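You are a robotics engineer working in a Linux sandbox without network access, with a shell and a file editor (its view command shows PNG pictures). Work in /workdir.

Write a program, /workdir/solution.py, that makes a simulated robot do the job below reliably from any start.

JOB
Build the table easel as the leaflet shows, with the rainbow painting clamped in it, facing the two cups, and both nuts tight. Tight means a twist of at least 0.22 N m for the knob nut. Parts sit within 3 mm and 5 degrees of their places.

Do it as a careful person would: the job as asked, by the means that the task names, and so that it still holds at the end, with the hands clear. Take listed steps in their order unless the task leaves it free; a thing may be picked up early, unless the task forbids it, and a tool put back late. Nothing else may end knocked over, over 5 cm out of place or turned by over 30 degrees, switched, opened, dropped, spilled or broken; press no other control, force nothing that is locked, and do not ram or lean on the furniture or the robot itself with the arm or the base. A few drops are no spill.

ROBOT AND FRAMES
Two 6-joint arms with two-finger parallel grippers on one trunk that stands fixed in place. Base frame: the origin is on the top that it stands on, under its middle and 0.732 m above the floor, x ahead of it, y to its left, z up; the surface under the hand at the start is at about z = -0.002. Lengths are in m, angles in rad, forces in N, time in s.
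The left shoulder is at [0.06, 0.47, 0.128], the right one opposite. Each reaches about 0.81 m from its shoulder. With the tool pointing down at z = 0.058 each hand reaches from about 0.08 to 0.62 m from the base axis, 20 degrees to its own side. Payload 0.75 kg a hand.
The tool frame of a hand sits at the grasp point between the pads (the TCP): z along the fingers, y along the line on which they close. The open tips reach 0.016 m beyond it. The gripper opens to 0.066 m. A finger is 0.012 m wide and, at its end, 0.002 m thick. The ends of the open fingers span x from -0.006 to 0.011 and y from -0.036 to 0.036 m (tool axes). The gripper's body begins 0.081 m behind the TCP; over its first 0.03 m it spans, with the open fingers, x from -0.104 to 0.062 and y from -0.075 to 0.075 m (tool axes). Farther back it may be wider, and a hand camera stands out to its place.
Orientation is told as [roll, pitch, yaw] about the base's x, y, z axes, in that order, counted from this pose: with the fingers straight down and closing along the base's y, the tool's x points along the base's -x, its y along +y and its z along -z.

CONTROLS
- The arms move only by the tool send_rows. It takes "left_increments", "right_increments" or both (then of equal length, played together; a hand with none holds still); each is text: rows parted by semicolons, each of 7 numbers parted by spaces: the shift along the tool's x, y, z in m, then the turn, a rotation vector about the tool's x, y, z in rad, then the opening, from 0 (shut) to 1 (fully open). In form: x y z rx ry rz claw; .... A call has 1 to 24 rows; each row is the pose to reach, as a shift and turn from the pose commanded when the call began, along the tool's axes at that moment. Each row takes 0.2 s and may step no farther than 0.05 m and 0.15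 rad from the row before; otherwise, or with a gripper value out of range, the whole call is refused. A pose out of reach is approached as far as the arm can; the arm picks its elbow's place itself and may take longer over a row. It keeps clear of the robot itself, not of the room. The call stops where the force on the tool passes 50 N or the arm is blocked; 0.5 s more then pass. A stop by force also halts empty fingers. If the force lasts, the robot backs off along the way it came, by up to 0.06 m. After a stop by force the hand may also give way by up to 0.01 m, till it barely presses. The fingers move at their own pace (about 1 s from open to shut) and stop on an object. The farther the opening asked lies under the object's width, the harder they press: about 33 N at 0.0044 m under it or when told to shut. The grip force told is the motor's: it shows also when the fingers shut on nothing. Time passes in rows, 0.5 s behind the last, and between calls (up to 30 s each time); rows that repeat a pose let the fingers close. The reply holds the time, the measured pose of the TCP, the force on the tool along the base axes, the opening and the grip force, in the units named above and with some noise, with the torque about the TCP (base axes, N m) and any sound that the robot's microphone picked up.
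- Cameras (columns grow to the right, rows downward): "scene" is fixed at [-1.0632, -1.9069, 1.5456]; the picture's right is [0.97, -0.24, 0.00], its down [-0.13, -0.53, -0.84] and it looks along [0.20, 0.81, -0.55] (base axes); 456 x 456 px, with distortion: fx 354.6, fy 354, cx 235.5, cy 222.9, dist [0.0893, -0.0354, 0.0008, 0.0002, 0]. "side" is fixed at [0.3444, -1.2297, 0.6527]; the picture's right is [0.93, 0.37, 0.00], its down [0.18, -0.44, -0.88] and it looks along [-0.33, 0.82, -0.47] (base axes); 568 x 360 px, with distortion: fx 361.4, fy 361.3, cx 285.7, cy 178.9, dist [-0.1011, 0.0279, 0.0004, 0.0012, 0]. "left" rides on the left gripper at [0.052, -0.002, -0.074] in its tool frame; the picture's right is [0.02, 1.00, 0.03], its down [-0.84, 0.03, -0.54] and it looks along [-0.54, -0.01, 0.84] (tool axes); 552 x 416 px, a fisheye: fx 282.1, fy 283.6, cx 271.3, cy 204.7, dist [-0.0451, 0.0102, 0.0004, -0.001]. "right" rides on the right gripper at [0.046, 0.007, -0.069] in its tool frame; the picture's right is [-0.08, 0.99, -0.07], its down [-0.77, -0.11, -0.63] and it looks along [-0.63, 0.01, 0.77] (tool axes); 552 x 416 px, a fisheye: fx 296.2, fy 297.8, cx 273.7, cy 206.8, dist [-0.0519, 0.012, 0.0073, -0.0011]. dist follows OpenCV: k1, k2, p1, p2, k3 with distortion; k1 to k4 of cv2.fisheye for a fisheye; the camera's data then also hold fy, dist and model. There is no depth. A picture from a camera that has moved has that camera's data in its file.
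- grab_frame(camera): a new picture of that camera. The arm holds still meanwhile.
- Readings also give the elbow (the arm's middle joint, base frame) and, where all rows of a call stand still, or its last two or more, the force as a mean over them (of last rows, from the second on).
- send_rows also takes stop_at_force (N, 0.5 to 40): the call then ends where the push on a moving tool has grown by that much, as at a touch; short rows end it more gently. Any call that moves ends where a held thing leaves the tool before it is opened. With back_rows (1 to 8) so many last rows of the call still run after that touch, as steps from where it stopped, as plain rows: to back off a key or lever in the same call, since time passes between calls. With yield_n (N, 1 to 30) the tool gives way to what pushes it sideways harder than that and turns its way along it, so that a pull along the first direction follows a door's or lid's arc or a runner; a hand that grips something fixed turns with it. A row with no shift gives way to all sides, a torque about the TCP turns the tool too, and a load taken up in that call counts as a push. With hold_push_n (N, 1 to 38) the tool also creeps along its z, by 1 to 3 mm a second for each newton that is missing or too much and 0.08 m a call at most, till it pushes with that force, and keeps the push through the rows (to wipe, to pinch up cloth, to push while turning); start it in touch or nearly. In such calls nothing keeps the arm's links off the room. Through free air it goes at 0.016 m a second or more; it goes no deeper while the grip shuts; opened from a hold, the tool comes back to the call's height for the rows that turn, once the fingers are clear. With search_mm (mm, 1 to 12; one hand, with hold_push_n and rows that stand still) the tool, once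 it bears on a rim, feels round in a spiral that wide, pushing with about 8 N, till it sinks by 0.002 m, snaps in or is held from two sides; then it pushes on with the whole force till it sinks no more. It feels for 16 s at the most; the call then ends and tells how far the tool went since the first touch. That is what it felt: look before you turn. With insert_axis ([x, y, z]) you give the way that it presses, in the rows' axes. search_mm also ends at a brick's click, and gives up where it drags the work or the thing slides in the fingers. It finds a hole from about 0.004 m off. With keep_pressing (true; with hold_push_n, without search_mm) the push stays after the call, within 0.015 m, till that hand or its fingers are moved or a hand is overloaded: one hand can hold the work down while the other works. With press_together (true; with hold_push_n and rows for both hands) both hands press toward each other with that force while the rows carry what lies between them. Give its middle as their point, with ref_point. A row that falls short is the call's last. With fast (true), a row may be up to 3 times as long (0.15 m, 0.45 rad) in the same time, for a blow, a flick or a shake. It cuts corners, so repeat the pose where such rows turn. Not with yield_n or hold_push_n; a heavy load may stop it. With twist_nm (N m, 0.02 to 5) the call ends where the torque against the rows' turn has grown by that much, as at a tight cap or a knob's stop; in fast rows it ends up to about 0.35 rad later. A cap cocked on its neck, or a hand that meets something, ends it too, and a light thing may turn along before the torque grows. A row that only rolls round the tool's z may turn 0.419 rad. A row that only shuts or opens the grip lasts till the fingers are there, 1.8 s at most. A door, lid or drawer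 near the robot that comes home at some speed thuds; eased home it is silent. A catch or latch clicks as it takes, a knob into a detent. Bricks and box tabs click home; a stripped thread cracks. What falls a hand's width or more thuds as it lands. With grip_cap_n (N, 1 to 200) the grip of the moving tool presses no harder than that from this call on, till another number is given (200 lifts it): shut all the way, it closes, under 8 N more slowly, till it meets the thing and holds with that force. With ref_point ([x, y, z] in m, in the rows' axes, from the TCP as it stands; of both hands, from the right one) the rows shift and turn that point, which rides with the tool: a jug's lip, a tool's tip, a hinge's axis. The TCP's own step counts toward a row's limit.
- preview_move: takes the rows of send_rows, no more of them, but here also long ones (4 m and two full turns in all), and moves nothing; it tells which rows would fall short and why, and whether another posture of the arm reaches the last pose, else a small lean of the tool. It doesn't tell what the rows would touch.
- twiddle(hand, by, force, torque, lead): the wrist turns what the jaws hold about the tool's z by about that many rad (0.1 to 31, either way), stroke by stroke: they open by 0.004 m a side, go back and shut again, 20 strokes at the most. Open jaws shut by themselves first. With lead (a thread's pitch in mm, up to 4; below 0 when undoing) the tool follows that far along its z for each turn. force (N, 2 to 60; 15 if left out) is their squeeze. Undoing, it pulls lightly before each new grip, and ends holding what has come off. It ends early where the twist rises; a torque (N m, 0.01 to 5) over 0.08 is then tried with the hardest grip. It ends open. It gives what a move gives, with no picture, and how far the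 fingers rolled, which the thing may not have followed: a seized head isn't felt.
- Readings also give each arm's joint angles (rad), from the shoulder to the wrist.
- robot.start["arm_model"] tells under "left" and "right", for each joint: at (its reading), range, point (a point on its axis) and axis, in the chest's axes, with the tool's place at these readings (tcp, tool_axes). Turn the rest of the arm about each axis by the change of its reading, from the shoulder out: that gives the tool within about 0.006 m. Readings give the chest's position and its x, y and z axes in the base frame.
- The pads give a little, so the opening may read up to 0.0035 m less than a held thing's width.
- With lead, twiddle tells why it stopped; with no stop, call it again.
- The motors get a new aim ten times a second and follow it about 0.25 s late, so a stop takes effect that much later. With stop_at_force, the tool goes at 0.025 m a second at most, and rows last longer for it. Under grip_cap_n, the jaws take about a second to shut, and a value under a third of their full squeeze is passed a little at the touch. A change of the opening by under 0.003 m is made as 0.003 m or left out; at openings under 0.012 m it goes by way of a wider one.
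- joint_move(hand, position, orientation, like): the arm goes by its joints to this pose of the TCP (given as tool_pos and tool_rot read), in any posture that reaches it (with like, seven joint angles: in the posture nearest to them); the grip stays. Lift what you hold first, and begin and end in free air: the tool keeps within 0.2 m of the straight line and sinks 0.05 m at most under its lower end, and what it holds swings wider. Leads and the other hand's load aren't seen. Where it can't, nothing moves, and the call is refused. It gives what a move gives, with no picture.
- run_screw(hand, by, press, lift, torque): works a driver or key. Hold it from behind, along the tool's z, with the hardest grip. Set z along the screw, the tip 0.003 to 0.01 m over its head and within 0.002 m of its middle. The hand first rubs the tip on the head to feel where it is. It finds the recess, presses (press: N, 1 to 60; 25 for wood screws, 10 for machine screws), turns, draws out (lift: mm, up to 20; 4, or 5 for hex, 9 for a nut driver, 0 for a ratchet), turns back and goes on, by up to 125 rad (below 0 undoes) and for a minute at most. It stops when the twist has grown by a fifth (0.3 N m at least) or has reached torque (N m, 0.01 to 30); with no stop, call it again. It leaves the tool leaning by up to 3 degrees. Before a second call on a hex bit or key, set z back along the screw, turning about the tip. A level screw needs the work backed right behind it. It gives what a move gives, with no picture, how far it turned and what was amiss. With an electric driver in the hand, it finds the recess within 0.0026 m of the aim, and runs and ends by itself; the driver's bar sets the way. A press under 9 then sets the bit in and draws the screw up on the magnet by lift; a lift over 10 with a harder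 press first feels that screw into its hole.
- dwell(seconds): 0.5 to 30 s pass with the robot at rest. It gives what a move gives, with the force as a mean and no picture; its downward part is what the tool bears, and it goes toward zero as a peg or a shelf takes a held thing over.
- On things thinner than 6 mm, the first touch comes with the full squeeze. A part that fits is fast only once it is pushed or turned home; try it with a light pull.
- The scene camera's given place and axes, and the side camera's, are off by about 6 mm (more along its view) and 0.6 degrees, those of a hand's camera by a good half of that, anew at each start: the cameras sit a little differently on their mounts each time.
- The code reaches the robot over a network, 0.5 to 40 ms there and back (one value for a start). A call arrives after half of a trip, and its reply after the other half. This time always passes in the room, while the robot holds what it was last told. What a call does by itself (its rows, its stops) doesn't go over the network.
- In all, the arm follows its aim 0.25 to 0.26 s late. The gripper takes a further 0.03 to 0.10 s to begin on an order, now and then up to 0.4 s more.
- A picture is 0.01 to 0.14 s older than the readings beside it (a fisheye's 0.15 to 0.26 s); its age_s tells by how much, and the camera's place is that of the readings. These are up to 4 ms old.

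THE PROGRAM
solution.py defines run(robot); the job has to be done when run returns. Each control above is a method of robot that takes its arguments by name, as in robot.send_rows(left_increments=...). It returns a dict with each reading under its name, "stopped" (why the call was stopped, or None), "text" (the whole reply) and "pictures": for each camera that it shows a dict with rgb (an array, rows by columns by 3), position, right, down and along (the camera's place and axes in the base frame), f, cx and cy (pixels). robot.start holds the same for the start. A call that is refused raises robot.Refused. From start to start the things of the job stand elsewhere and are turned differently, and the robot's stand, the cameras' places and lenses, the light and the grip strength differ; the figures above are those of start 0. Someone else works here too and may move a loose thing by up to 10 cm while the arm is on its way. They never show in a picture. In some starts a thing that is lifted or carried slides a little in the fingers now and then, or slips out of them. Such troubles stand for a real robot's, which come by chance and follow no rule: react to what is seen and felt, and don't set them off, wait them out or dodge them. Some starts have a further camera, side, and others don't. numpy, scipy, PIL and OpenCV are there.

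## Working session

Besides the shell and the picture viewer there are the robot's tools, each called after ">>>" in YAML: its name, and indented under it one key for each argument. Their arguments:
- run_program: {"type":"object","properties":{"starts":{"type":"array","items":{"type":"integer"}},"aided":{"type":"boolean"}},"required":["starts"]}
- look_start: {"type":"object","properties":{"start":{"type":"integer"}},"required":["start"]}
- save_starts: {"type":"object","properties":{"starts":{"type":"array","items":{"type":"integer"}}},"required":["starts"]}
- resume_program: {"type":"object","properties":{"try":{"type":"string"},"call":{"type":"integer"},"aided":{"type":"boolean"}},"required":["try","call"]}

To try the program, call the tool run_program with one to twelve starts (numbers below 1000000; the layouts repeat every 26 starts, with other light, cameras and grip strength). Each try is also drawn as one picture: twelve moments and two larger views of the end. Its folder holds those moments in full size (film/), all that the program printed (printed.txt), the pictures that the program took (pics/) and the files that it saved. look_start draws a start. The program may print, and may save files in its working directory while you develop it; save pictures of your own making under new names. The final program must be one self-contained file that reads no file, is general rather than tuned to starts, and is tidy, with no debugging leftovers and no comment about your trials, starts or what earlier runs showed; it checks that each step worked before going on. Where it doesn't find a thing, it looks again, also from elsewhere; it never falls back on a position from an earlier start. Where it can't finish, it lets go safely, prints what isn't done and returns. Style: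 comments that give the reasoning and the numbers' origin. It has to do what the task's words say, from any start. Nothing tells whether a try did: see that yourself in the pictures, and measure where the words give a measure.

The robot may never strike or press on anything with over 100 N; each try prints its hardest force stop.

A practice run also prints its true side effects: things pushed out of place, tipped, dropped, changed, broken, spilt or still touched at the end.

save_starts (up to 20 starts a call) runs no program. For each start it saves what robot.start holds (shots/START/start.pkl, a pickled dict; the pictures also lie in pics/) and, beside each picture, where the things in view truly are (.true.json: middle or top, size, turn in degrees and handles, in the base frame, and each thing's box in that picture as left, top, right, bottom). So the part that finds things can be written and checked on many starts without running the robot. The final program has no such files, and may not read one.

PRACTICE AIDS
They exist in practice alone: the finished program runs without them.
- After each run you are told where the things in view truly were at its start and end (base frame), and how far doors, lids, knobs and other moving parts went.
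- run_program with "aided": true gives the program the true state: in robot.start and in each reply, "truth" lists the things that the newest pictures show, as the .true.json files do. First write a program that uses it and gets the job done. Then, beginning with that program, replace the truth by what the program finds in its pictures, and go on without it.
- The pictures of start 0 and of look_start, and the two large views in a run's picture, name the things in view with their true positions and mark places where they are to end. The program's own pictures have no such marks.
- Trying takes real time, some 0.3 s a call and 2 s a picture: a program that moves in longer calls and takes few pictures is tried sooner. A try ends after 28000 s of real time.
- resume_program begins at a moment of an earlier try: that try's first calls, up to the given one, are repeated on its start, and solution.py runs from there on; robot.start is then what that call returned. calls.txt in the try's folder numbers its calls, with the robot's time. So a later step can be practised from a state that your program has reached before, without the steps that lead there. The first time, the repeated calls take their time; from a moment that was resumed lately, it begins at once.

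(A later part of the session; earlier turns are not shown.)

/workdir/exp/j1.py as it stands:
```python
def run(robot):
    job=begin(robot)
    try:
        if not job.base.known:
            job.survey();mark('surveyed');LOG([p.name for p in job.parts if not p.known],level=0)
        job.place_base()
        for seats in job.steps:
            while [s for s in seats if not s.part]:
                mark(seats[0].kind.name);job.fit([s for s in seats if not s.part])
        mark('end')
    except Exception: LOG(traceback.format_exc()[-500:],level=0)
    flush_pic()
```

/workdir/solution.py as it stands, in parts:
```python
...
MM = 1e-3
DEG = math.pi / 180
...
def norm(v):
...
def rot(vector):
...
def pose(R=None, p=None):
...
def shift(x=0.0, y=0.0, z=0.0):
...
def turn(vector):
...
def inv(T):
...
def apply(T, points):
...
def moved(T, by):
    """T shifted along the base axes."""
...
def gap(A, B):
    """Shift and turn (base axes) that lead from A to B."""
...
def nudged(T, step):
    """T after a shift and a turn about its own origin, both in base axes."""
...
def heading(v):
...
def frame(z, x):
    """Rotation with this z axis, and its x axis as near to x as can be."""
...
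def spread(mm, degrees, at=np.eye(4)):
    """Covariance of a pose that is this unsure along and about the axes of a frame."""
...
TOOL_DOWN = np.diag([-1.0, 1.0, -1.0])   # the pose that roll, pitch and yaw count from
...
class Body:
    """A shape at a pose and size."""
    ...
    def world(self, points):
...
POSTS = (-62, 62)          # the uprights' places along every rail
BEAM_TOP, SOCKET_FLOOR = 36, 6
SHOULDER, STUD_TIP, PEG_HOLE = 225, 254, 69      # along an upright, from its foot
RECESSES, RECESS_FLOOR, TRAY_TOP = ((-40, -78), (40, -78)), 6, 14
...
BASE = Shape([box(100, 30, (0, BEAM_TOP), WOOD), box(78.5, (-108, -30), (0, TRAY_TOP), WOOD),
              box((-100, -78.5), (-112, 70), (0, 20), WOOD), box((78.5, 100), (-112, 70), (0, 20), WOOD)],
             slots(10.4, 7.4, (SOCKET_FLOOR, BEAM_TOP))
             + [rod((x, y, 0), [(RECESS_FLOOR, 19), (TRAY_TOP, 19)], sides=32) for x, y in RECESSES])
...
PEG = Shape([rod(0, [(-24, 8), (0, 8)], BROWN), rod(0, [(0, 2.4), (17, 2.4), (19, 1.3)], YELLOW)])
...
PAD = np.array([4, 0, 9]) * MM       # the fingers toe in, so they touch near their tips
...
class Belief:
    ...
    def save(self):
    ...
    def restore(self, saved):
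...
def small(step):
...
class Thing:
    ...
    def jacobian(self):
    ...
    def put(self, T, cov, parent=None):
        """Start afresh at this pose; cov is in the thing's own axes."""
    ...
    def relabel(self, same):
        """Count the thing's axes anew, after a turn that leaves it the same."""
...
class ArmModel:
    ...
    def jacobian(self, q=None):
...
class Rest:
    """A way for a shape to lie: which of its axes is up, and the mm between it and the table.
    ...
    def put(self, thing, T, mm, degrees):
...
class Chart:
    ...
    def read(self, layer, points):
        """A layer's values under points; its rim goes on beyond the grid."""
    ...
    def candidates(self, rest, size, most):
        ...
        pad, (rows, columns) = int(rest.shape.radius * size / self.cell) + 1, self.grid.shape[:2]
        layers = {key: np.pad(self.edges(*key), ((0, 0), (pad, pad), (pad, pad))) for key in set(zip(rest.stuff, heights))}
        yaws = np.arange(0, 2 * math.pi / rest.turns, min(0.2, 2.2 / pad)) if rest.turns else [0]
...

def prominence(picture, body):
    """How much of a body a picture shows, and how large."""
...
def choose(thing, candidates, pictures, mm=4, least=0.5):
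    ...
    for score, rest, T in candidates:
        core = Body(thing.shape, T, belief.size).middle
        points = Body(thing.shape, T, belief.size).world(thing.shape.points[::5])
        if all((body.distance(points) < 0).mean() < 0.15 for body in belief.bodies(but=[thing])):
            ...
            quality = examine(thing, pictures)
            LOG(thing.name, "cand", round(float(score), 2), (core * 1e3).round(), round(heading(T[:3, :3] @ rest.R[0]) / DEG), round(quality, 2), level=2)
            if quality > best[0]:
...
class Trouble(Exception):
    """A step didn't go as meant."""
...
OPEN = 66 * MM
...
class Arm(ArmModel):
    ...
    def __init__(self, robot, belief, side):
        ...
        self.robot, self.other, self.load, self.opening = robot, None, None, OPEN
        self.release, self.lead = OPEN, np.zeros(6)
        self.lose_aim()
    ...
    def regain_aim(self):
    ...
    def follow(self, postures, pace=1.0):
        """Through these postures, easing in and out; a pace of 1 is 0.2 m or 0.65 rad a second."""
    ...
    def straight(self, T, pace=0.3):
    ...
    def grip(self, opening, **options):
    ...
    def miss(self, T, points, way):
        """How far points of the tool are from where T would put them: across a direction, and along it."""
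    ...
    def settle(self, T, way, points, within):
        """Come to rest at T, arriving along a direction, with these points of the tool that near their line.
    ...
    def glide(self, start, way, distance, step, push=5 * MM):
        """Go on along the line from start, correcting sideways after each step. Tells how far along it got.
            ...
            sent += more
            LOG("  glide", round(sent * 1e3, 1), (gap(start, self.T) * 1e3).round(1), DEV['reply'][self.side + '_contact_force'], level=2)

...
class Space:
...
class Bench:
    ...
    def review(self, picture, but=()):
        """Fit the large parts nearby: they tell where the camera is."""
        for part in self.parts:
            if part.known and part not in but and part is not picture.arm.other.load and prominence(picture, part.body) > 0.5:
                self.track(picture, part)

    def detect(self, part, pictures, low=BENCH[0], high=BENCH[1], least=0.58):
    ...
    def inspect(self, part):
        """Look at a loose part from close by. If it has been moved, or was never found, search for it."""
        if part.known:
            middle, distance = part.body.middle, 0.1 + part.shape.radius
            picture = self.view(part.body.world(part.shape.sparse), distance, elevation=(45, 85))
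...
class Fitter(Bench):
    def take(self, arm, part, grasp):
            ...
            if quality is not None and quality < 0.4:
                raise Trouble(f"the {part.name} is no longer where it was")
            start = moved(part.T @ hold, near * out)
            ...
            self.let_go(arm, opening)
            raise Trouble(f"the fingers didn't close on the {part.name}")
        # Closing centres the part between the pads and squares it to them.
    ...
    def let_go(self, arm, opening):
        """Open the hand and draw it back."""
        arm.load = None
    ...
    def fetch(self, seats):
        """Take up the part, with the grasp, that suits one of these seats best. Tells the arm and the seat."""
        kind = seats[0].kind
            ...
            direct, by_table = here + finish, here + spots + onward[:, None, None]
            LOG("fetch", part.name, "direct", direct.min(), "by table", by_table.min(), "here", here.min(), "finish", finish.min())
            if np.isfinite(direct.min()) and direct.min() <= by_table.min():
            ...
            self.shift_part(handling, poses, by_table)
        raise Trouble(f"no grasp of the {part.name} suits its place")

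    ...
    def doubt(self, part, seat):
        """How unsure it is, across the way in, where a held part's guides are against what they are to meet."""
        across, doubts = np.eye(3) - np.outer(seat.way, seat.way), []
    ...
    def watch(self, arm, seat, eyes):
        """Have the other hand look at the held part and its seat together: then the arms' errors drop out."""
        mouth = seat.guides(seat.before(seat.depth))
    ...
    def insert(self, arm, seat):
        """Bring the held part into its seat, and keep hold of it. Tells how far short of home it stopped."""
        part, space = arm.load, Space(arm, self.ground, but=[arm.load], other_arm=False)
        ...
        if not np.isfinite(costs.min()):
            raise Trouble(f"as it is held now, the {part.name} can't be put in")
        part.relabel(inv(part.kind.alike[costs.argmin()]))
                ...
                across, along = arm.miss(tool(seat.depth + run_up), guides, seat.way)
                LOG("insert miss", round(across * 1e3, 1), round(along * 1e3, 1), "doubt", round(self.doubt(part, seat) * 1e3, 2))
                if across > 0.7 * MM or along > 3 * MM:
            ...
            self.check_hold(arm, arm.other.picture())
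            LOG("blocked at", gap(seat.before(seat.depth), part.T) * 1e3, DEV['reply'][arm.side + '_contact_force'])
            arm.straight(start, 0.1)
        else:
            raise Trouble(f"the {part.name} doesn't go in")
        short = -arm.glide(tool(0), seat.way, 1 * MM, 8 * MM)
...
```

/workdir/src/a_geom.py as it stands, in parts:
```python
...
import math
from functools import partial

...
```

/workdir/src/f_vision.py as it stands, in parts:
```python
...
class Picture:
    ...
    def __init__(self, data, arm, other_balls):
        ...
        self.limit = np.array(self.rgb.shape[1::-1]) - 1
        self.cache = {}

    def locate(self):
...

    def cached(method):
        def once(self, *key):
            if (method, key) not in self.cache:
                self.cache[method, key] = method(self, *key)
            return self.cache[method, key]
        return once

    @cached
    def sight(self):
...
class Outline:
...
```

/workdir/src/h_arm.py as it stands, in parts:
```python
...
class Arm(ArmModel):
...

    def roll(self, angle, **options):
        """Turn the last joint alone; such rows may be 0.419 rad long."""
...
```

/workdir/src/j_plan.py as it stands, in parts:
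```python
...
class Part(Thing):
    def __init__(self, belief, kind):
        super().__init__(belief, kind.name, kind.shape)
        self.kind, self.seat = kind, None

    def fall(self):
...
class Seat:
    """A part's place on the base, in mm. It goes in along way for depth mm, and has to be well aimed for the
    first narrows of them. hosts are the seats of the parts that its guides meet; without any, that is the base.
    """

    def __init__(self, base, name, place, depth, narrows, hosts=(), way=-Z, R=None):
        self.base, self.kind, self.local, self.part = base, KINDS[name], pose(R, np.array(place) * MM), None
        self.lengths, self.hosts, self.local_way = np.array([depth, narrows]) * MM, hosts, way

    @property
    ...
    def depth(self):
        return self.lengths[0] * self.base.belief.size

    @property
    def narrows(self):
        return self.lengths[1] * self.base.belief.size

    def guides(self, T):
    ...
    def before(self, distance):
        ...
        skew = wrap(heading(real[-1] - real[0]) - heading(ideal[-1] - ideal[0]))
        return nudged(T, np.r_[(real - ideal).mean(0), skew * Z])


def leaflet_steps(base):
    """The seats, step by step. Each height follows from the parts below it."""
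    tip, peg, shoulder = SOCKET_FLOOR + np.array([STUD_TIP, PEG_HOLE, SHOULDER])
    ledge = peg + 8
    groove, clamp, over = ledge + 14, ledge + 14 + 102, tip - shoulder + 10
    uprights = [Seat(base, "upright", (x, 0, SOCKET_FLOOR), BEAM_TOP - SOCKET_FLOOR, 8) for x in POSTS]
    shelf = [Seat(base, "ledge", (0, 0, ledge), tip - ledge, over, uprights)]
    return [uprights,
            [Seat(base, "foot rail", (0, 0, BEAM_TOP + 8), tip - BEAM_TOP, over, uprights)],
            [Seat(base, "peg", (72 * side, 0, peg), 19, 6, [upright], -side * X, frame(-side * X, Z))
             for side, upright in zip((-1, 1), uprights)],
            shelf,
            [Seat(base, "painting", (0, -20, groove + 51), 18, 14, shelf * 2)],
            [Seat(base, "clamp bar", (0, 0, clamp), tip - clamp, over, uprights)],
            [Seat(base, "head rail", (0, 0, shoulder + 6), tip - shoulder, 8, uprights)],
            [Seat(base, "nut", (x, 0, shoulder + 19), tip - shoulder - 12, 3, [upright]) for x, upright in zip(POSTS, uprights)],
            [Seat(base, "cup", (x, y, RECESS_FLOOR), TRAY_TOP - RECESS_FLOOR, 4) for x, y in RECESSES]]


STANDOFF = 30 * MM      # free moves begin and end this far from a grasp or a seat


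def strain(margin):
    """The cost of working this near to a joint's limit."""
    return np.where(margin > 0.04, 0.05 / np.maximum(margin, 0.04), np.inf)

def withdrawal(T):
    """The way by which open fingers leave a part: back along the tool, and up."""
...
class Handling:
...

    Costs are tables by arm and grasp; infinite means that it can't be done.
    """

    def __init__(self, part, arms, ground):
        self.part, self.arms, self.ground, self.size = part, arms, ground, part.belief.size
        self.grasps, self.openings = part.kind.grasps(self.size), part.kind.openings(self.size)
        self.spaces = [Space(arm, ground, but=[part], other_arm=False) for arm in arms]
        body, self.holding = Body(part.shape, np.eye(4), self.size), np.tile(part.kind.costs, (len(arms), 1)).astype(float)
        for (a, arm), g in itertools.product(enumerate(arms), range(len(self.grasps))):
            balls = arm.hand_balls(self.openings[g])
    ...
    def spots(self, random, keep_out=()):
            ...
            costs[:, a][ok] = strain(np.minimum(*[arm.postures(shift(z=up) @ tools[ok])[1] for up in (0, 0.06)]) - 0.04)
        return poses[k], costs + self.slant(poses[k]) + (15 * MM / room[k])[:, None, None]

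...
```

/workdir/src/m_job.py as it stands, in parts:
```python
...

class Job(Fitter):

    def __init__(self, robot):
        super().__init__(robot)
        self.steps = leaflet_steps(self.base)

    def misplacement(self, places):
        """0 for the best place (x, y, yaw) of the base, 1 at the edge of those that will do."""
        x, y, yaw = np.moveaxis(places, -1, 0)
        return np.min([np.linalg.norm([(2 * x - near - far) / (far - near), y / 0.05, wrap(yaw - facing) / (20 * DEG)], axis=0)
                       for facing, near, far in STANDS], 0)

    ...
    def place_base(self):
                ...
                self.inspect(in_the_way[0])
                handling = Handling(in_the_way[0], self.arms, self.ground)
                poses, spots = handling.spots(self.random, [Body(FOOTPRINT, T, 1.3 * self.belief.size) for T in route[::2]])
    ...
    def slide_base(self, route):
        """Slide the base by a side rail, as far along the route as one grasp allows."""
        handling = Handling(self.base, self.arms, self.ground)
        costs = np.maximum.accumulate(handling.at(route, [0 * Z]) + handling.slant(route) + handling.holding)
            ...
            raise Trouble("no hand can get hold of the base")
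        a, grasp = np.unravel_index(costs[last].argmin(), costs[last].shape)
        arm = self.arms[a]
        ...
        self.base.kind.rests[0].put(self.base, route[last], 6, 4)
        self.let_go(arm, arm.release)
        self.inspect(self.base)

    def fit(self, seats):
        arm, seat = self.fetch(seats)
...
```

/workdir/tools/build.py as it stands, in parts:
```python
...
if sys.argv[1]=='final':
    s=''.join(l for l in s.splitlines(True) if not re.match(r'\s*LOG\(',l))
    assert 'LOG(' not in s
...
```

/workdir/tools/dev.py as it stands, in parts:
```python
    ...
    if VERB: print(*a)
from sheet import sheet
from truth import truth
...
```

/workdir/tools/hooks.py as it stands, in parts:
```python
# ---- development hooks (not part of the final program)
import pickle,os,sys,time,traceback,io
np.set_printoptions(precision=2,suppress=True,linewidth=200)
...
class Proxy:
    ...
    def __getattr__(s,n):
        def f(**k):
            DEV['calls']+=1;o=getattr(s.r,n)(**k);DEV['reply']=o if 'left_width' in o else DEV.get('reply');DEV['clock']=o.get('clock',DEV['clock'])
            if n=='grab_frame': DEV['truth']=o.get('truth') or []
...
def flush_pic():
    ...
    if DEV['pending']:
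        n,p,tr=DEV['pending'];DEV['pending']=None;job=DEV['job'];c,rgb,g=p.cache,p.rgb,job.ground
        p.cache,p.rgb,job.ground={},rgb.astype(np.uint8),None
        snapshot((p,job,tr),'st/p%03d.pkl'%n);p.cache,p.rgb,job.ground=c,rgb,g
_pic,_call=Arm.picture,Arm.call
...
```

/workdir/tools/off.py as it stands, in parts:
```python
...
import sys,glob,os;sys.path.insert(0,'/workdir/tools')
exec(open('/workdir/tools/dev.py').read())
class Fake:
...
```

```bash
cd /workdir && cp -r src src_bak2 && cat > tmp/e1.py <<'EOF'
from ed import sub
import re
# ---- memory: bounded caches
sub('a_','from functools import partial','from collections import Counter\nfrom functools import lru_cache, partial')
sub('f_','        self.cache = {}\n','')
sub('f_','''    def cached(method):
        def once(self, *key):
            if (method, key) not in self.cache:
                self.cache[method, key] = method(self, *key)
            return self.cache[method, key]
        return once

''','')
p='/workdir/src/f_vision.py';s=open(p).read().replace('@cached','@lru_cache(24)');open(p,'w').write(s)
sub('g_','for key in set(zip(rest.stuff, heights))}','for key in sorted(set(zip(rest.stuff, heights)))}')
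sub('g_','        core = Body(thing.shape, T, belief.size).middle\n','')
sub('g_','(core * 1e3).round()','(apply(T, thing.shape.middle) * 1e3).round()')

# ---- arm
sub('h_','''    def roll(self, angle, **options):''','''    def shut(self, force=200):
        self.grip(0, grip_cap_n=force)

    def roll(self, angle, **options):''')

# ---- plan
sub('j_','''    """A part's place on the base, in mm. It goes in along way for depth mm, and has to be well aimed for the
    first narrows of them. hosts are the seats of the parts that its guides meet; without any, that is the base.
    """

    def __init__(self, base, name, place, depth, narrows, hosts=(), way=-Z, R=None):
        self.base, self.kind, self.local, self.part = base, KINDS[name], pose(R, np.array(place) * MM), None
        self.lengths, self.hosts, self.local_way = np.array([depth, narrows]) * MM, hosts, way
''','''    """A part's place on the base, in mm. It goes in along way for depth mm. narrows are the stages that it has
    to pass before it may be let go: how far in each one ends, and how far toward the easel's back to aim in it.
    hosts are the seats of the parts that its guides meet; without any, that is the base.
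    """

    def __init__(self, base, name, place, depth, narrows, hosts=(), way=-Z, R=None, thread=0):
        self.base, self.kind, self.local = base, KINDS[name], pose(R, np.array(place) * MM)
        self.length, self.narrows, self.hosts, self.local_way = depth * MM, np.array(narrows) * MM, hosts, way
        self.part, self.checked, self.thread = None, False, thread * MM       # thread: what is left to screw down
''')
sub('j_','''        return self.lengths[0] * self.base.belief.size

    @property
    def narrows(self):
        return self.lengths[1] * self.base.belief.size
''','''        return self.length * self.base.belief.size
''')
sub('j_','''        return nudged(T, np.r_[(real - ideal).mean(0), skew * Z])
''','''        return nudged(T, np.r_[(real - ideal).mean(0), skew * Z])

    def expect(self, distance):
        """Take the part to be about this far short of home."""
        self.part.put(self.before(distance), spread(0.5, 0.5), self.base)

    def offset(self):
        """How far the part's middle is short of home, how far it is off the way in, and how far it is turned."""
        middle = shift(*self.kind.shape.middle)
        off = gap(self.part.T @ middle, self.before(0) @ middle)
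        return off[:3] @ self.way, norm(np.cross(off[:3], self.way)), norm(off[3:])
''')
p='/workdir/src/j_plan.py';s=open(p).read()
a=s.index('def leaflet_steps');b=s.index('STANDOFF = 30')
s=s[:a]+'''def leaflet_steps(base):
    """The seats, step by step. Each height follows from the parts below it."""
    tip, peg, shoulder = SOCKET_FLOOR + np.array([STUD_TIP, PEG_HOLE, SHOULDER])
    ledge = peg + 8
    groove, clamp = ledge + 14, ledge + 14 + 102
    past_shoulders = [(tip - shoulder + 10, 0)]
    past_wall_then_lip = [(5, -2), (14, 2)]       # the groove is only 2 mm wider than the painting is thick
    uprights = [Seat(base, "upright", (x, 0, SOCKET_FLOOR), BEAM_TOP - SOCKET_FLOOR, [(10, 0)]) for x in POSTS]
    shelf = [Seat(base, "ledge", (0, 0, ledge), tip - ledge, past_shoulders, uprights)]
    steps = [uprights,
             [Seat(base, "foot rail", (0, 0, BEAM_TOP + 8), tip - BEAM_TOP, past_shoulders, uprights)],
             [Seat(base, "peg", (72 * side, 0, peg), 19, [(12, 0)], [upright], -side * X, frame(-side * X, Z))
              for side, upright in zip((-1, 1), uprights)],
             shelf,
             [Seat(base, "painting", (0, -20, groove + 51), 18, past_wall_then_lip, shelf * 2)],
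             [Seat(base, "clamp bar", (0, 0, clamp), tip - clamp, past_shoulders, uprights)],
             [Seat(base, "head rail", (0, 0, shoulder + 6), tip - shoulder, [(10, 0)], uprights)],
             [Seat(base, "nut", (x, 0, shoulder + 19), tip - shoulder - 12, [(5, 0)], [upright], thread=THREAD)
              for x, upright in zip(POSTS, uprights)],
             [Seat(base, "cup", (x, y, RECESS_FLOOR), TRAY_TOP - RECESS_FLOOR, [(5, 0)]) for x, y in RECESSES]]
    return {seats[0].kind.name: seats for seats in steps}


'''+s[b:];open(p,'w').write(s)
sub('j_','''    Costs are tables by arm and grasp; infinite means that it can't be done.
    """

    def __init__(self, part, arms, ground):
        self.part, self.arms, self.ground, self.size = part, arms, ground, part.belief.size
        self.grasps, self.openings = part.kind.grasps(self.size), part.kind.openings(self.size)
        self.spaces = [Space(arm, ground, but=[part], other_arm=False) for arm in arms]
        body, self.holding = Body(part.shape, np.eye(4), self.size), np.tile(part.kind.costs, (len(arms), 1)).astype(float)
''','''    Costs are tables by arm and grasp; infinite means that it can't be done. The grasps are those of the
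    part's kind, unless other poses of the tool (in the part's axes) and an opening are given.
    """

    def __init__(self, part, arms, ground, grasps=None, opening=0.0):
        self.part, self.arms, self.ground, self.size = part, arms, ground, part.belief.size
        self.grasps, self.openings, costs = part.kind.grasps(self.size), part.kind.openings(self.size), part.kind.costs
        if grasps is not None:
            self.grasps, self.openings, costs = grasps, np.full(len(grasps), opening), np.zeros(len(grasps))
        self.spaces = [Space(arm, ground, but=[part], other_arm=False) for arm in arms]
        body, self.holding = Body(part.shape, np.eye(4), self.size), np.tile(costs, (len(arms), 1)).astype(float)
''')
sub('j_','''        return poses[k], costs + self.slant(poses[k]) + (15 * MM / room[k])[:, None, None]''',
'''        far = np.linalg.norm(poses[k, :2, 3] - part.T[:2, 3], axis=1)
        return poses[k], costs + self.slant(poses[k]) + (15 * MM / room[k] + far)[:, None, None]''')

# ---- look
sub('k_','''        """Fit the large parts nearby: they tell where the camera is."""
        for part in self.parts:
            if part.known and part not in but and part is not picture.arm.other.load and prominence(picture, part.body) > 0.5:
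                self.track(picture, part)
''','''        """Fit the parts nearby: they tell where the camera is. A loose one that is missing is sought round its place."""
        for part in self.parts:
            if part.known and part not in but and part is not picture.arm.other.load and prominence(picture, part.body) > 0.5:
                quality = self.track(picture, part)
                if quality is not None and quality < 0.35 and part.parent is None and prominence(picture, part.body) > 2:
                    middle = part.body.middle[:2]
                    part.missed = not self.detect(part, [picture], middle - 0.13, middle + 0.13, 0.66)
                    LOG("missing", part.name, round(quality, 2), part.missed, (part.body.middle[:2] - middle) * 1e3)
''')
sub('j_','self.kind, self.seat = kind, None\n','self.kind, self.seat, self.missed = kind, None, False\n')
sub('k_','''        if part.known:
            middle, distance''','''        part.missed = False
        if part.known:
            middle, distance''')
EOF
tools/py tmp/e1.py
cat > src/l_hand.py <<'EOF'


# ----------------------------------------------------------------------------
# Taking, setting down and fitting parts
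# ----------------------------------------------------------------------------

IN_HAND = ((0.7, 0.7), (5, 8), (8, 30))      # mm and degrees by which a held part may have slid


class Fitter(Bench):
    setbacks = 0       # how often the step in hand has failed

    def handling(self, part, *custom):
        """After a setback the costs are shaken up, so that the same thing isn't tried again and again."""
        handling = Handling(part, self.arms, self.ground, *custom)
        handling.holding += self.random.uniform(0, 0.5 * min(self.setbacks, 4), handling.holding.shape)
        return handling

    def reach(self, arm, part, hold, opening, out, beyond=0.0):
        """Bring the tool to a pose on a part, looking twice more on the way in. Tells how far short it stopped."""
        self.park(arm.other)
        arm.grip(opening)
        self.go(arm, arm.postures(moved(part.T @ hold, STANDOFF * out))[0])
        near = 18 * MM      # from here the tips still pass over the part
        for _ in range(2):
            picture = arm.picture()
            self.review(picture, but=[part])
            quality = self.track(picture, part)
            if quality is not None and quality < 0.4 and not part.seat:
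                raise Trouble(f"the {part.name} is no longer where it was")
            start = moved(part.T @ hold, near * out)
            if max(arm.miss(start, [PAD], out)) > 2 * MM:
                arm.settle(start, -out, [PAD], 1 * MM)
        arm.release = opening
        return near - arm.glide(start, -out, near + beyond, 6 * MM, push=4 * MM)

    def take(self, arm, part, grasp):
        size = self.belief.size
        hold = part.kind.grasps(size)[grasp]
        LOG("take", arm.side, part.name, part.kind.pads[grasp][:3, 3] * 1e3, hold[:3, 2], hold[:3, 0])
        if self.reach(arm, part, hold, part.kind.openings(size)[grasp], withdrawal(part.T @ hold)) < 3 * MM:
            arm.shut()
        LOG("gone", gap(part.T @ hold, arm.T) * 1e3, "width", round(arm.width * 1e3, 1))
        # The pads give by up to 3.5 mm.
        if not -4.5 * MM < arm.width - part.kind.widths[grasp] * size < 1 * MM:
            raise Trouble(f"the fingers didn't close on the {part.name}")
        # Closing centres the part between the pads and squares it to them.
        pad = hold @ shift(*PAD)
        actual = pad @ small(gap(np.eye(4), inv(part.T @ pad) @ arm.T @ shift(*PAD)) * [1, 0, 1, 0, 1, 0])
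        part.put(arm.T @ shift(*PAD) @ inv(actual), spread((1.5, 0.3, 1.5), (1.5, 2, 1), actual), arm)
        arm.load = part

    def pick_up(self, part, costs):
        """Lift a part off the table by the cheapest grasp. Tells the arm."""
        a, grasp = cheapest(costs)
        arm = self.arms[a]
        self.take(arm, part, grasp)
        arm.straight(moved(arm.T, 1.5 * STANDOFF * Z))
        self.check_hold(arm)
        return arm

    def check_hold(self, arm, picture=None):
        picture = picture or arm.picture()
        self.review(picture, but=[arm.load])
        return self.track(picture, arm.load, IN_HAND)

    def let_go(self, arm):
        """Open the hand and draw it back."""
        opening, arm.load, arm.release = arm.release, None, None
        arm.wish = arm.posture      # take the push off first, or the hand would spring forward
        arm.grip(opening)
        arm.straight(moved(arm.T, STANDOFF * withdrawal(arm.T)), 0.2)

    def set_down(self, arm, T):
        part = arm.load
        self.go(arm, arm.postures(moved(T, 1.5 * STANDOFF * Z) @ inv(part.value))[0])
        self.check_hold(arm)
        start = moved(T, 10 * MM * Z) @ inv(part.value)
        arm.settle(start, -Z, [PAD], 2 * MM)
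        arm.glide(start, -Z, 11 * MM, 4 * MM, push=3 * MM)
        Rest(part.shape, T[2, :3]).put(part, T, 3, 3)
        self.let_go(arm)

    def put_aside(self, arm):
        """Set down what the hand holds, however it holds it."""
        self.park(arm.other)
        handling = self.handling(arm.load, arm.load.kind.alike @ inv(arm.load.value), arm.release)
        handling.holding[self.arms.index(arm.other)] = np.inf
        self.set_down(arm, handling.roomy(*handling.spots(self.random))[0])

    def shift_part(self, handling, poses, costs):
        spot, costs = handling.roomy(poses, costs)
        self.set_down(self.pick_up(handling.part, costs), spot)

    def fetch(self, seats):
        """Take up the part, with the grasp, that suits one of these seats best. Tells the arm and the seat."""
        kind = seats[0].kind
        loose = [part for part in self.parts if part.kind is kind and not part.seat]
        if not any(part.known for part in loose):
            self.search(loose[0])
        # Of two alike parts, the one farther in goes first, and to the seat that is farther from the other one.
        known = sorted((part for part in loose if part.known), key=lambda part: abs(part.T[1, 3]))
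        part = known[self.setbacks // 2 % len(known)]
        seat = max(seats, key=lambda seat: sum(norm(gap(seat.T, other.T)[:3]) for other in known if other is not part))
        for _ in range(5):
            self.inspect(part)
            handling = self.handling(part)
            here = handling.on_table(part.T) + handling.holding
            finish = handling.in_seat(seat).min(0)
            poses, spots = handling.spots(self.random)
            onward = handling.onward(spots, finish)
            for _ in range(2):
                onward = np.minimum(onward, handling.onward(spots, (spots + onward[:, None, None]).min(0)))
            direct, by_table = here + finish, here + spots + onward[:, None, None]
            LOG("fetch", part.name, "direct", direct.min(), "by table", by_table.min(), "here", here.min(), "finish", finish.min())
            if direct.min() < by_table.min():
                return self.pick_up(part, direct), seat
            self.shift_part(handling, poses, by_table)
        raise Trouble(f"no grasp of the {part.name} suits its place")

    def doubt(self, part, seat):
        """How unsure it is, across the way in, where a held part's guides are against what they are to meet."""
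        across, doubts = np.eye(3) - np.outer(seat.way, seat.way), []
        for point, host in zip(seat.guides(seat.before(seat.depth)), [host.part for host in seat.hosts] or [self.base]):
            A = across @ twists(shift(*-point))[:3] @ (part.jacobian() - host.jacobian())
            doubts.append(math.sqrt(np.trace(A @ self.belief.cov @ A.T)))
        return max(doubts)

    def watch(self, arm, seat, eyes):
        """Have the other hand look at the held part and its seat together: then the arms' errors drop out."""
        mouth = seat.guides(seat.before(seat.depth))
        points = (mouth[:, None] + 14 * MM * np.vstack([np.eye(3), -np.eye(3)])).reshape(-1, 3)
        picture = self.view(points, 0.11 + norm(mouth[-1] - mouth[0]) / 3, elevation=(5, 70), unlike=eyes[-2:])
        eyes.append(picture.eye)
        self.check_hold(arm, picture)

    def carry(self, arm, seat):
        """Bring the held part before its seat, in that one of its alike poses which suits the arm best."""
        part, space = arm.load, Space(arm, self.ground, but=[arm.load], other_arm=False)
        stages = np.array([seat.before(back) for back in np.linspace(0, seat.depth + STANDOFF, 6)])
        postures, margin = arm.postures(stages[:, None] @ part.kind.alike @ inv(part.value))
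        # The balls that stand for the hand are up to 2 mm stouter than it is.
        gaps = np.min([space.clearance(stage, arm.release, reaching_in=True) for stage in postures], 0) + 2 * MM
        costs = strain(margin.min(0) + 0.03) + np.where(gaps > 0, 2 * MM / (abs(gaps) + 0.2 * MM), np.inf)
        if not np.isfinite(costs.min()):
            raise Trouble(f"as it is held now, the {part.name} can't be put in")
        part.relabel(inv(part.kind.alike[costs.argmin()]))
        self.go(arm, postures[-1, costs.argmin()])

    def insert(self, arm, seat):
        """Bring the held part into its seat, and keep hold of it."""
        def tool(back, aside=0.0):
            return moved(seat.before(back), aside * self.base.T[:3, 1]) @ inv(part.value)

        self.carry(arm, seat)
        part, eyes, run_up = arm.load, [], 5 * MM
        for _ in range(6):
            self.check_hold(arm)
            for look in range(5):
                guides = seat.guides(part.value)
                across, along = arm.miss(tool(seat.depth + run_up), guides, seat.way)
                LOG("insert miss", round(across * 1e3, 1), round(along * 1e3, 1), "doubt", round(self.doubt(part, seat) * 1e3, 2))
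                if self.base.missed:
                    self.inspect(self.base)
                    across = np.inf
                if across > 15 * MM:
                    self.park(arm.other)
                    self.carry(arm, seat)
                    guides = seat.guides(part.value)
                if across > 0.7 * MM or along > 3 * MM:
                    arm.settle(tool(seat.depth + run_up), seat.way, guides, (0.5 if look else 1.5) * MM)
                if look and across < 3 * MM and self.doubt(part, seat) < (0.4 + 0.15 * look) * MM:
                    break
                self.watch(arm, seat, eyes)
            for end, aside in seat.narrows * self.belief.size:
                gone = arm.glide(tool(seat.depth, aside), seat.way, end, 3 * MM, push=6 * MM)
                LOG("entered", round(gone * 1e3, 1), "of", round(end * 1e3, 1))
                if gone < end - 1 * MM:
                    break
            else:
                part.seat, seat.part = seat, part
                arm.glide(tool(0, aside / 2), seat.way, 1 * MM, 8 * MM)
                LOG("short", np.array(seat.offset()) * 1e3)
                return
            self.check_hold(arm, arm.other.picture())
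            LOG("blocked at", gap(seat.before(seat.depth), part.T) * 1e3, DEV['reply'][arm.side + '_contact_force'])
            arm.straight(tool(seat.depth + run_up), 0.1)
        raise Trouble(f"the {part.name} doesn't go in")

    def fit(self, seats):
        arm, seat = self.fetch(seats)
        self.insert(arm, seat)
        seat.expect(max(seat.offset()[0], seat.thread))
        self.let_go(arm)

    def press(self, seat):
        """Push a peg home with the shut fingertips."""
        end = PEG.low[2] * self.belief.size * Z
        tools = np.array([pose(rot(a * Z) @ rot(lean * DEG * X), end - 3 * MM * Z) @ roll @ shift(*-TIP)
                          for a in np.arange(16) * math.pi / 8 for lean in (20, 35, 50) for roll in ring(2)])
        handling = self.handling(seat.part, tools)
        costs = handling.at([seat.part.T], [-STANDOFF * seat.way])[0] + handling.holding
        if not np.isfinite(costs.min()):
            raise Trouble("no hand can get at the peg")
        a, k = cheapest(costs)
        LOG("press", self.arms[a].side, tools[k][:3, 2], costs.min())
        # The tips start 3 mm off the peg, and go on to 1.5 mm beyond where it should end.
        self.reach(self.arms[a], seat.part, tools[k], 0.0, -seat.way, beyond=seat.offset()[0] + 4.5 * MM)
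        self.arms[a].straight(moved(self.arms[a].T, -6 * MM * seat.way), 0.1)
        self.let_go(self.arms[a])
        seat.expect(0)
EOF
cat > tmp/e2.py <<'EOF'
from ed import sub
sub('h_','self.release, self.lead = OPEN, np.zeros(6)','self.lead = np.zeros(6)\n        self.release = None       # while the fingers are at a part: the opening that frees them')
p='/workdir/src/j_plan.py';s=open(p).read()
s+='''
    def roomy(self, poses, costs):
        """The cheapest of these spots at which the hand has room, and its costs."""
        for k in np.argsort(costs.min((1, 2)))[:60]:
            checked = costs[k] + self.on_table(poses[k], costs[k]) / 100
            if checked.min() < costs[k].min() + 1:
                return poses[k], checked
        raise Trouble(f"there is no way to move the {self.part.name}")
'''
open(p,'w').write(s)
sub('j_','''def withdrawal(T):''','''def cheapest(costs):
    return np.unravel_index(costs.argmin(), costs.shape)


def withdrawal(T):''')
p='/workdir/src/m_job.py';s=open(p).read()
s=s[:s.index('    def fit(self, seats):')]
s=s.replace('Handling(in_the_way[0], self.arms, self.ground)','self.handling(in_the_way[0])').replace('Handling(self.base, self.arms, self.ground)','self.handling(self.base)')
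s=s.replace('np.unravel_index(costs[last].argmin(), costs[last].shape)','cheapest(costs[last])').replace('self.let_go(arm, arm.release)','self.let_go(arm)')
s=s.replace('''        self.steps = leaflet_steps(self.base)
''','''        self.steps = leaflet_steps(self.base)
        self.seats = [seat for seats in self.steps.values() for seat in seats]
        self.plan = [("find the parts", self.survey), ("bring the base within reach", self.place_base)]
        for name in self.steps:
            self.plan.append((f"fit the {name}" + "s" * (name in PAIRS), partial(self.complete, name)))
        self.plan += [("check the finished easel", self.last_check), ("clear the hands", self.stand_clear)]
''')
s+='''    def look_at(self, seat, eyes):
        """Measure a fitted part: at home if it is to be seen there, else along the way in. Tells whether it was seen."""
        part, last = seat.part, max(seat.offset()[0], 0)
        points = Body(part.shape, seat.before(last / 2), self.belief.size).world(part.shape.sparse)
        picture = self.view(points, 0.09 + part.shape.radius + last / 2, elevation=(10, 70), unlike=eyes[-2:])
        eyes.append(picture.eye)
        self.review(picture, but=[part])
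        before, best = self.belief.save(), (0.55, None)
        for back in [seat.thread, last, *np.linspace(0, seat.depth, 3 + int(seat.depth / (12 * MM)))]:
            seat.expect(back)
            quality = self.track(picture, part) or 0
            if quality > best[0]:
                best = quality + 0.04, self.belief.save()
            self.belief.restore(before)
            if quality > 0.72:
                break
        self.belief.restore(best[1] or before)
        LOG("look_at", part.name, round(best[0] - 0.04, 2), np.array(seat.offset()) * [1e3, 1e3, 1 / DEG], TRUE(seat))
        return best[1] is not None

    def check(self, seat):
        """Make sure that a part sits in its place; a peg that doesn't is pushed there. Else the part counts as loose again."""
        part, eyes = seat.part, []
        for look in range(4):
            seen = self.look_at(seat, eyes)
            short, across, turned = seat.offset()
            if part.name == "peg" and seen and short > (0.8 + 0.5 * look) * MM:
                self.press(seat)
            elif seen and short < seat.thread + 2.2 * MM and across < 2.7 * MM and turned < 4.5 * DEG:
                seat.checked = True
                return
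        if seen:
            return self.refit(seat)
        part.fall()
        part.seat = seat.part = None
        raise Trouble(f"the {part.name} isn't in its place")

    def refit(self, seat):
        """Take a part that sits askew or short of home, draw it out and put it in again."""
        part, handling = seat.part, self.handling(seat.part)
        costs = handling.at([part.T], [0 * Z])[0] + handling.in_seat(seat)[0] + handling.holding
        if not np.isfinite(costs.min()):
            raise Trouble(f"no hand can get at the {part.name}")
        a, grasp = cheapest(costs)
        arm = self.arms[a]
        self.take(arm, part, grasp)
        arm.glide(seat.before(0) @ inv(part.value), -seat.way, seat.depth + 10 * MM, 8 * MM, push=8 * MM)
        if seat.offset()[0] < seat.depth:
            raise Trouble(f"the {part.name} doesn't come out")
        part.seat = seat.part = None
        self.insert(arm, seat)
        seat.expect(max(seat.offset()[0], seat.thread))
        self.let_go(arm)

    def tighten(self, seat):
        """Run a nut down stroke by stroke in a light grip, then pull it tight in a firm one.

        The hand's roll tells the twist, less what the joint's own friction shows when it turns empty.
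        """
        def tool(up):
            # At this height the tips hold the nut all the way down and still clear the head rail by 4 mm.
            T = pose(TOOL_DOWN, seat.before(13 * MM + up)[:3, 3])
            return T @ turn((-STROKE / 2 - arm.postures(T)[0][5]) * Z)

        def twist(reply):
            return reply[arm.side + "_torque"][2]

        arm = min(self.arms, key=lambda arm: norm(seat.T[:3, 3] - arm.kin.shoulder))
        self.park(arm.other)
        arm.grip(46 * MM)
        self.go(arm, arm.postures(tool(STANDOFF))[0])
        arm.release, empty, snug = arm.opening, [], False
        for stroke in range(16):
            self.review(arm.picture(), but=[seat.part])
            arm.settle(tool(0), -Z, [PAD], 1 * MM)
            empty.append(twist(arm.roll(0.1)))
            # A light grip that slips before the twist tells would go on for ever, so the count of turns ends it too.
            snug = snug or stroke * STROKE > 1.3 * 2 * math.pi * THREAD / PITCH
            arm.shut(200 if snug else 6)
            if not snug:
                reply = arm.roll(STROKE - 0.1, twist_nm=0.15)
                snug = bool(reply["stopped"])
                LOG("stroke", stroke, empty[-1], twist(reply), round(arm.q[5], 2), round(arm.width * 1e3, 1), gap(seat.T, arm.T)[:3] * 1e3, TRUE(seat), DEV['clock'])
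            else:
                # The twist grows by about 0.045 N m a step, so the third reading over 0.25 means 0.33 or more.
                twists = [0.0]
                while arm.wish[5] < STROKE / 2 - 0.3 and seat.thread:
                    twists.append(twist(arm.roll(0.08 if twists[-1] > 0.12 else 0.25)) - np.median(empty))
                    seat.thread *= np.count_nonzero(np.array(twists) > 0.25) < 3
                LOG("pull", np.median(empty), np.array(twists), round(arm.width * 1e3, 1), DEV['clock'])
            if not seat.thread:
                seat.expect(0)
                return self.let_go(arm)
            arm.grip(arm.release)
            arm.follow([arm.postures(moved(arm.T, 15 * MM * Z))[0], arm.postures(tool(STANDOFF))[0]], 1.1)
            arm.regain_aim()
        raise Trouble("the nut doesn't get tight")

    def complete(self, name):
        """Do one step of the leaflet, or what is left of it."""
        seats = self.steps[name]
        for _ in range(12):
            unchecked = [seat for seat in self.seats[::-1] if seat.part and not seat.checked]
            empty = [seat for seat in seats if not seat.part]
            slack = [seat for seat in seats if seat.thread]
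            for seat in unchecked:
                self.check(seat)
            if unchecked:
                continue
            if not empty and not slack:
                return
            MARK(name)
            # The pegs sit loosely, and walk outward whenever the frame is handled.
            for seat in self.steps["peg"] + slack[:1] * (not empty):
                seat.checked = False
            if empty:
                self.fit(empty)
            else:
                self.tighten(slack[0])
        raise Trouble(f"the {name} doesn't stay in its place")

    def last_check(self):
        for seat in self.steps["peg"]:
            self.press(seat)
        for seat in self.seats[::-1]:
            self.look_at(seat, [])

    def stand_clear(self):
        for arm in self.arms:
            self.park(arm)

    def free_hands(self):
        """After a setback: leave a part that has gone in where it is, and set any other one down."""
        for arm in self.arms:
            part = arm.load
            if part is self.base:
                part.kind.rests[0].put(part, shift(*part.T[:2, 3]) @ turn(heading(part.T[:3, 0]) * Z), 6, 4)
                part.missed = True
            elif part and part.seat:
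                part.seat.expect(max(part.seat.offset()[0], 0))
            elif part:
                arm.shut()
                self.put_aside(arm)
            if arm.release is not None:
                self.let_go(arm)

    def work(self):
        """Go through the plan. A step that fails is taken up again where it stands, eight times at the most."""
        while self.plan and self.setbacks < 8:
            name, step = self.plan[0]
            try:
                self.free_hands()
                MARK(name)
                step()
                self.plan, self.setbacks = self.plan[1:], 0
            except Trouble as trouble:
                print(f"Setback ({name}): {trouble}.")
                LOG("TROUBLE", trouble)
                self.setbacks += 1


def run(robot):
    job = Job(robot)
    job.work()
    undone = [name for name, _ in job.plan[:-1]]
    if job.plan:
        job.plan, job.setbacks = job.plan[-1:], 0
        job.work()
    print("Not done: " + ", ".join(undone) + "." if undone else "The easel is built and both nuts are tight.")
'''
s=s.replace('''

class Job(Fitter):''','''STROKE = 5.4       # rad: the range of the hand's roll, less a margin


class Job(Fitter):''')
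open(p,'w').write(s)
sub('a_','from collections import Counter\n','')
h='/workdir/tools/hooks.py'
sub(h,"c,rgb,g=p.cache,p.rgb,job.ground\n        p.cache,p.rgb,job.ground={},rgb.astype(np.uint8),None","rgb,g=p.rgb,job.ground\n        p.rgb,job.ground=rgb.astype(np.uint8),None")
sub(h,"p.cache,p.rgb,job.ground=c,rgb,g","p.rgb,job.ground=rgb,g")
sub(h,"'clock',DEV['clock'])","'clock',DEV['clock'],'rss',resource.getrusage(0).ru_maxrss//1024)")
sub(h,"import pickle,os","import resource,pickle,os")
s=open(h).read()
s+='''MARK=mark
NAMES={'base':'easel base','peg':'ledge peg','painting':'rainbow painting','nut':'knob nut','cup':'steel cup'}
def TRUE(seat):
    """True offset (easel axes, mm) of the seat's part from its place, and its tilt, where the truth shows it."""
    for t in DEV['truth']:
        if t['name']=='easel base': DEV['base']=t
    b=DEV.get('base');c=[t for t in DEV['truth'] if t['name']==NAMES.get(seat.kind.name,seat.kind.name)]
    if not b or not c: return ''
    s=b['size'][0]/.2;R=rot(b['yaw']*DEG*Z);o=[((np.array(t['centre'])-b['centre'])@R+BASE.middle*s-apply(seat.local,seat.kind.shape.middle)*s)*1e3 for t in c]
    k=np.argmin([norm(v) for v in o]);return 'TRUE %s tilt %s'%(o[k].round(1),c[k].get('tilt'))
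'''
open(h,'w').write(s)
open('/workdir/exp/j1.py','w').write('''def run(robot):
    job=begin(robot)
    try:
        job.work();mark('end');print([n for n,_ in job.plan][:1],DEV['calls'])
    except Exception: LOG(traceback.format_exc()[-500:],level=0)
    flush_pic()
''')
sub('/workdir/tools/build.py',r"re.match(r'\s*LOG\(',l)",r"re.match(r'\s*(LOG|MARK)\(',l)")
sub('/workdir/tools/dev.py',"from sheet import sheet","def MARK(*a): pass\ndef TRUE(*a): return ''\nfrom sheet import sheet")
EOF
tools/py tmp/e2.py && tools/build.py dev tools/hooks.py exp/j1.py && python3 -m pyflakes solution.py | head; cat shots/0/pics/000_scene.true.json | head -c 900
```

```text
{"time_s": 0.0, "things": [{"name": "easel base", "centre": [0.195, 0.068, 0.016], "size": [0.194, 0.177, 0.035], "yaw": 174.0, "tilt": 0, "foot_top_z": [-0.002, 0.033], "box": [319, 224, 352, 241]}, {"name": "upright", "centre": [0.296, 0.33, 0.021], "size": [0.019, 0.014, 0.246], "yaw": -78.0, "tilt": 92, "foot_top_z": [0.006, 0.036], "box": [323, 204, 341, 220]}, {"name": "upright", "centre": [0.365, 0.355, 0.024], "size": [0.019, 0.014, 0.246], "yaw": -175.0, "tilt": 90, "foot_top_z": [0.014, 0.033], "box": [329, 201, 347, 217]}, {"name": "ledge peg", "centre": [0.181, 0.415, 0.014], "size": [0.016, 0.016, 0.042], "yaw": -175.0, "tilt": 90, "foot_top_z": [0.004, 0.023]}, {"name": "ledge peg", "centre": [0.213, 0.343, 0.014], "size": [0.016, 0.016, 0.042], "yaw": -169.0, "tilt": 90, "foot_top_z": [0.004, 0.023]}, {"name": "foot rail", "centre": [0.256, -0.149, 0.006], "size": [0.163, Traceback (most recent call last):
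  File "/workdir/tmp/e2.py", line 212, in <module>
    sub(h,"'clock',DEV['clock'])","'clock',DEV['clock'],'rss',resource.getrusage(0).ru_maxrss//1024)")
    ~~~^^^^^^^^^^^^^^^^^^^^^^^^^^^^^^^^^^^^^^^^^^^^^^^^^^^^^^^^^^^^^^^^^^^^^^^^^^^^^^^^^^^^^^^^^^^^^^^
  File "/workdir/tools/ed.py", line 4, in sub
    s=open(path).read();assert s.count(a)==1,(path,a,s.count(a));open(path,'w').write(s.replace(a,b))
                               ^^^^^^^^^^^^^
AssertionError: ('/workdir/tools/hooks.py', "'clock',DEV['clock'])", 2)
```

```bash
cd /workdir && python3 - <<'EOF'
s=open('/workdir/tmp/e2.py').read()
s="from ed import sub\nh='/workdir/tools/hooks.py'\n"+s[s.index('''sub(h,"'clock',DEV['clock'])"'''):].replace('''sub(h,"'clock',DEV['clock'])","'clock',DEV['clock'],''','''sub(h,"),'clock',DEV['clock'])","),'clock',DEV['clock'],''')
open('/workdir/tmp/e3.py','w').write(s)
EOF
tools/py tmp/e3.py && tools/build.py dev tools/hooks.py exp/j1.py && python3 -m pyflakes solution.py | head
```

```text
2423 lines
python3.13: No module named pyflakes
```

```bash
cd /workdir && cat > exp/j6.py <<'EOF'
def run(robot):
    job=begin(robot)
    old=[s for ss in job.steps for s in ss]
    job.steps=leaflet_steps(job.base);job.seats=[s for ss in job.steps.values() for s in ss]
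    for o,n in zip(old,job.seats):
        if o.part: n.part=o.part;n.part.seat=n;n.checked=n.kind.name not in('nut','peg')
    for p in job.parts: p.missed=False
    for a in job.arms: a.release=None
    job.plan=[('nut',partial(job.complete,'nut')),('cup',partial(job.complete,'cup')),('last',job.last_check),('clear',job.stand_clear)]
    try:
        job.work();mark('end');print([n for n,_ in job.plan][:1],DEV['calls'])
    except Exception: LOG(traceback.format_exc()[-500:],level=0)
    flush_pic()
EOF
tools/res 022 1004 exp/j6.py
```

```text
2433 lines
```

>>> resume_program:
  try: "022_start9"
  call: 1004
  aided: true

```text
start 9: the program ran to its end; ended at 2240 s after 303 calls; force stops 0; side effects: none; picture: runs/035_start9/film.png
truly, at the start (base frame, m): easel base middle [0.289, 0.021, 0.012], turned 108.0 degrees; upright middle [0.324, 0.325, 0.019], turned -36.0 degrees; upright middle [0.359, 0.308, 0.019], turned 49.0 degrees; ledge peg middle [0.197, -0.338, 0.009], turned -135.0 degrees; ledge peg middle [0.153, -0.273, 0.009], turned -31.0 degrees; foot rail middle [0.245, 0.292, 0.001], turned -88.0 degrees; ledge middle [0.305, -0.208, 0.01], turned -84.0 degrees; rainbow painting middle [0.446, 0.331, 0.053], turned 97.0 degrees; clamp bar middle [0.455, -0.233, 0.007], turned -99.0 degrees; head rail middle [0.485, -0.417, -0.001], turned -42.0 degrees; steel cup middle [0.339, -0.351, 0.009], turned -36.0 degrees; steel cup middle [0.322, -0.551, 0.009], turned -60.0 degrees; knob nut middle [0.059, 0.313, 0.0], turned -24.0 degrees; knob nut middle [0.08, 0.213, 0.0], turned 28.0 degrees; leaflet middle [0.615, -0.01, 0.132], turned -85.0 degrees; top block middle [0.333, -0.614, 0.003], turned -74.0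 degrees
truly, at the end (base frame, m): easel base middle [0.256, -0.006, 0.012], turned 95.0 degrees; upright middle [0.231, 0.054, 0.128], turned -85.0 degrees; upright middle [0.241, -0.071, 0.128], turned -85.0 degrees; ledge peg middle [0.242, -0.084, 0.07], turned 3.0 degrees; foot rail middle [0.234, -0.008, 0.038], turned 95.0 degrees; ledge middle [0.249, -0.007, 0.094], turned 95.0 degrees; rainbow painting middle [0.256, -0.007, 0.143], turned 95.0 degrees; clamp bar middle [0.25, -0.008, 0.197], turned 95.0 degrees; head rail middle [0.238, -0.008, 0.235], turned -85.0 degrees; steel cup middle [0.339, -0.351, 0.009], turned -36.0 degrees; steel cup middle [0.322, -0.551, 0.009], turned -60.0 degrees; knob nut middle [0.232, 0.054, 0.255], turned 134.0 degrees; clamp rest middle [0.464, -0.213, -0.001], turned -85.0 degrees; top roller middle [0.476, -0.69, 0.015], turned -176.0 degrees; corner block middle [0.315, 0.687, 0.01], turned -75.0 degrees; roller board middle [0.447, -0.692, -0.001], turned -86.0 degrees
Setback (nut): the nut isn't in its place.
Setback (nut): a nut is nowhere to be seen.
Setback (nut): no hand can get at the peg.
Setback (nut): no hand can get at the peg.
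Setback (nut): no hand can get at the peg.
Setback (nut): no hand can get at the peg.
Setback (nut): no hand can get at the peg.
Setback (nut): a nut is nowhere to be seen.
['nut'] 1307
```

```bash
cd /workdir && tools/lgs 035 1004 1130 | cut -c1-200| head -50; tools/lg 035 1004 1030 2 | grep -E "nut|PIC" | head -40
```

```text
1004 MARK nut real 0 cpu 0 clock 0 rss 96
[154l] 1006 look_at nut 0.7 [6.3 4.39 1.38] TRUE [ 0.5 -2.7 7.5] tilt 1
[155l] 1008 look_at nut 0.65 [7.88 4.27 0.64] TRUE [ 0.5 -2.7 7.5] tilt 1
[156l] 1010 look_at nut 0.64 [7.39 3.69 0.7 ] TRUE [ 0.5 -2.7 7.5] tilt 1
[157l] 1013 look_at nut 0.51 [2.8 0.93 0.69] TRUE [ 0.5 -2.7 7.5] tilt 1
1013 TROUBLE the nut isn't in its place
1013 MARK nut real 17 cpu 3 clock 1614.5 rss 189
[158r] 1018 look_at nut 0.51 [8.16 0.31 1.17] TRUE [ 0.1 -2.9 7.5] tilt 1
[159r] 1021 look_at nut 0.75 [8.48 0.13 0.15] TRUE [ 0.1 -2.9 7.5] tilt 1
[160l] 1025 look_at peg 0.81 [8.37 3.47 0.94] TRUE [ 2. -0.7 0.1] tilt 86
1025 press left [-0.34 0. 0.94] 0.19
[161l] s4(1.2) [162l] [163l] 1047 look_at peg 0.64 [0.59 2.25 0.84] TRUE [-1. -0.5 0.1] tilt 90
[164r] 1052 look_at peg 0.77 [0.87 0.85 2.46] TRUE [-2.2 -1.8 -0.9] tilt 86
1052 press right [-0.41 -0.41 0.82] 0.25
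[165r] s2(0.1) [166r] [167r] 1071 look_at peg 0.78 [-0.43 0.35 0.07] TRUE [-0.1 -1. 0.1] tilt 89
1071 MARK nut real 102 cpu 10 clock 1733.4 rss 311
[168l] 1075 lost nut 0
[169l] [170l] [171l] [172l] [173l] [174r] [175r] [176l] [177l] [178l] [179r] [180r] [181r] [182l] [183l] [184l] [185r] [186l] [187r] [188r] [189r] 1128 TROUBLE a nut is nowhere to be seen
1128 MARK nut real 204 cpu 19 clock 1865.3 rss 396
1004 MARK nut real 0 cpu 0 clock 0 rss 96
1006 PIC 154 left
1006   fit nut 0.1 64 0.7 0.6
1006   fit nut 3 64 0.66 0.5
1006   fit nut 0.1 71 0.27 8.0
1006   fit nut 3 67 0.7 3.1
1006   fit nut 0.1 72 0.34 7.1
1006   fit nut 3 67 0.71 3.0
1006   fit nut 0.1 68 0.2 6.3
1006   fit nut 3 66 0.68 3.9
1006   fit nut 0.1 72 0.34 7.4
1006   fit nut 3 68 0.71 3.0
1006   fit nut 0.1 76 0.05 1.0
1006   fit nut 3 68 0.68 4.1
1006   fit nut 0.1 74 0.03 1.0
1006   fit nut 3 69 0.39 6.6
1006 look_at nut 0.7 [6.3  4.39 1.38] TRUE [ 0.5 -2.7  7.5] tilt 1
1008 PIC 155 left
1008   fit nut 0.1 75 0.3 7.8
1008   fit nut 3 75 0.65 2.9
1008   fit nut 0.1 75 0.29 7.9
1008   fit nut 3 75 0.65 3.0
1008   fit nut 0.1 71 0.06 0.8
1008   fit nut 3 73 0.52 4.9
1008   fit nut 0.1 76 0.28 8.1
1008   fit nut 3 75 0.65 3.1
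1008   fit nut 0.1 75 0.18 8.4
1008   fit nut 3 73 0.66 3.4
1008   fit nut 0.1 76 0.05 1.9
1008   fit nut 3 75 0.46 5.6
1008 look_at nut 0.65 [7.88 4.27 0.64] TRUE [ 0.5 -2.7  7.5] tilt 1
1010 PIC 156 left
1010   fit nut 0.1 77 0.5 5.4
1010   fit nut 3 76 0.64 2.6
1010   fit nut 0.1 77 0.53 4.9
1010   fit nut 3 76 0.63 2.5
1010   fit nut 0.1 69 0.14 2.4
1010   fit nut 3 72 0.17 1.6
1010   fit nut 0.1 77 0.41 6.5
1010   fit nut 3 76 0.64 2.8
```

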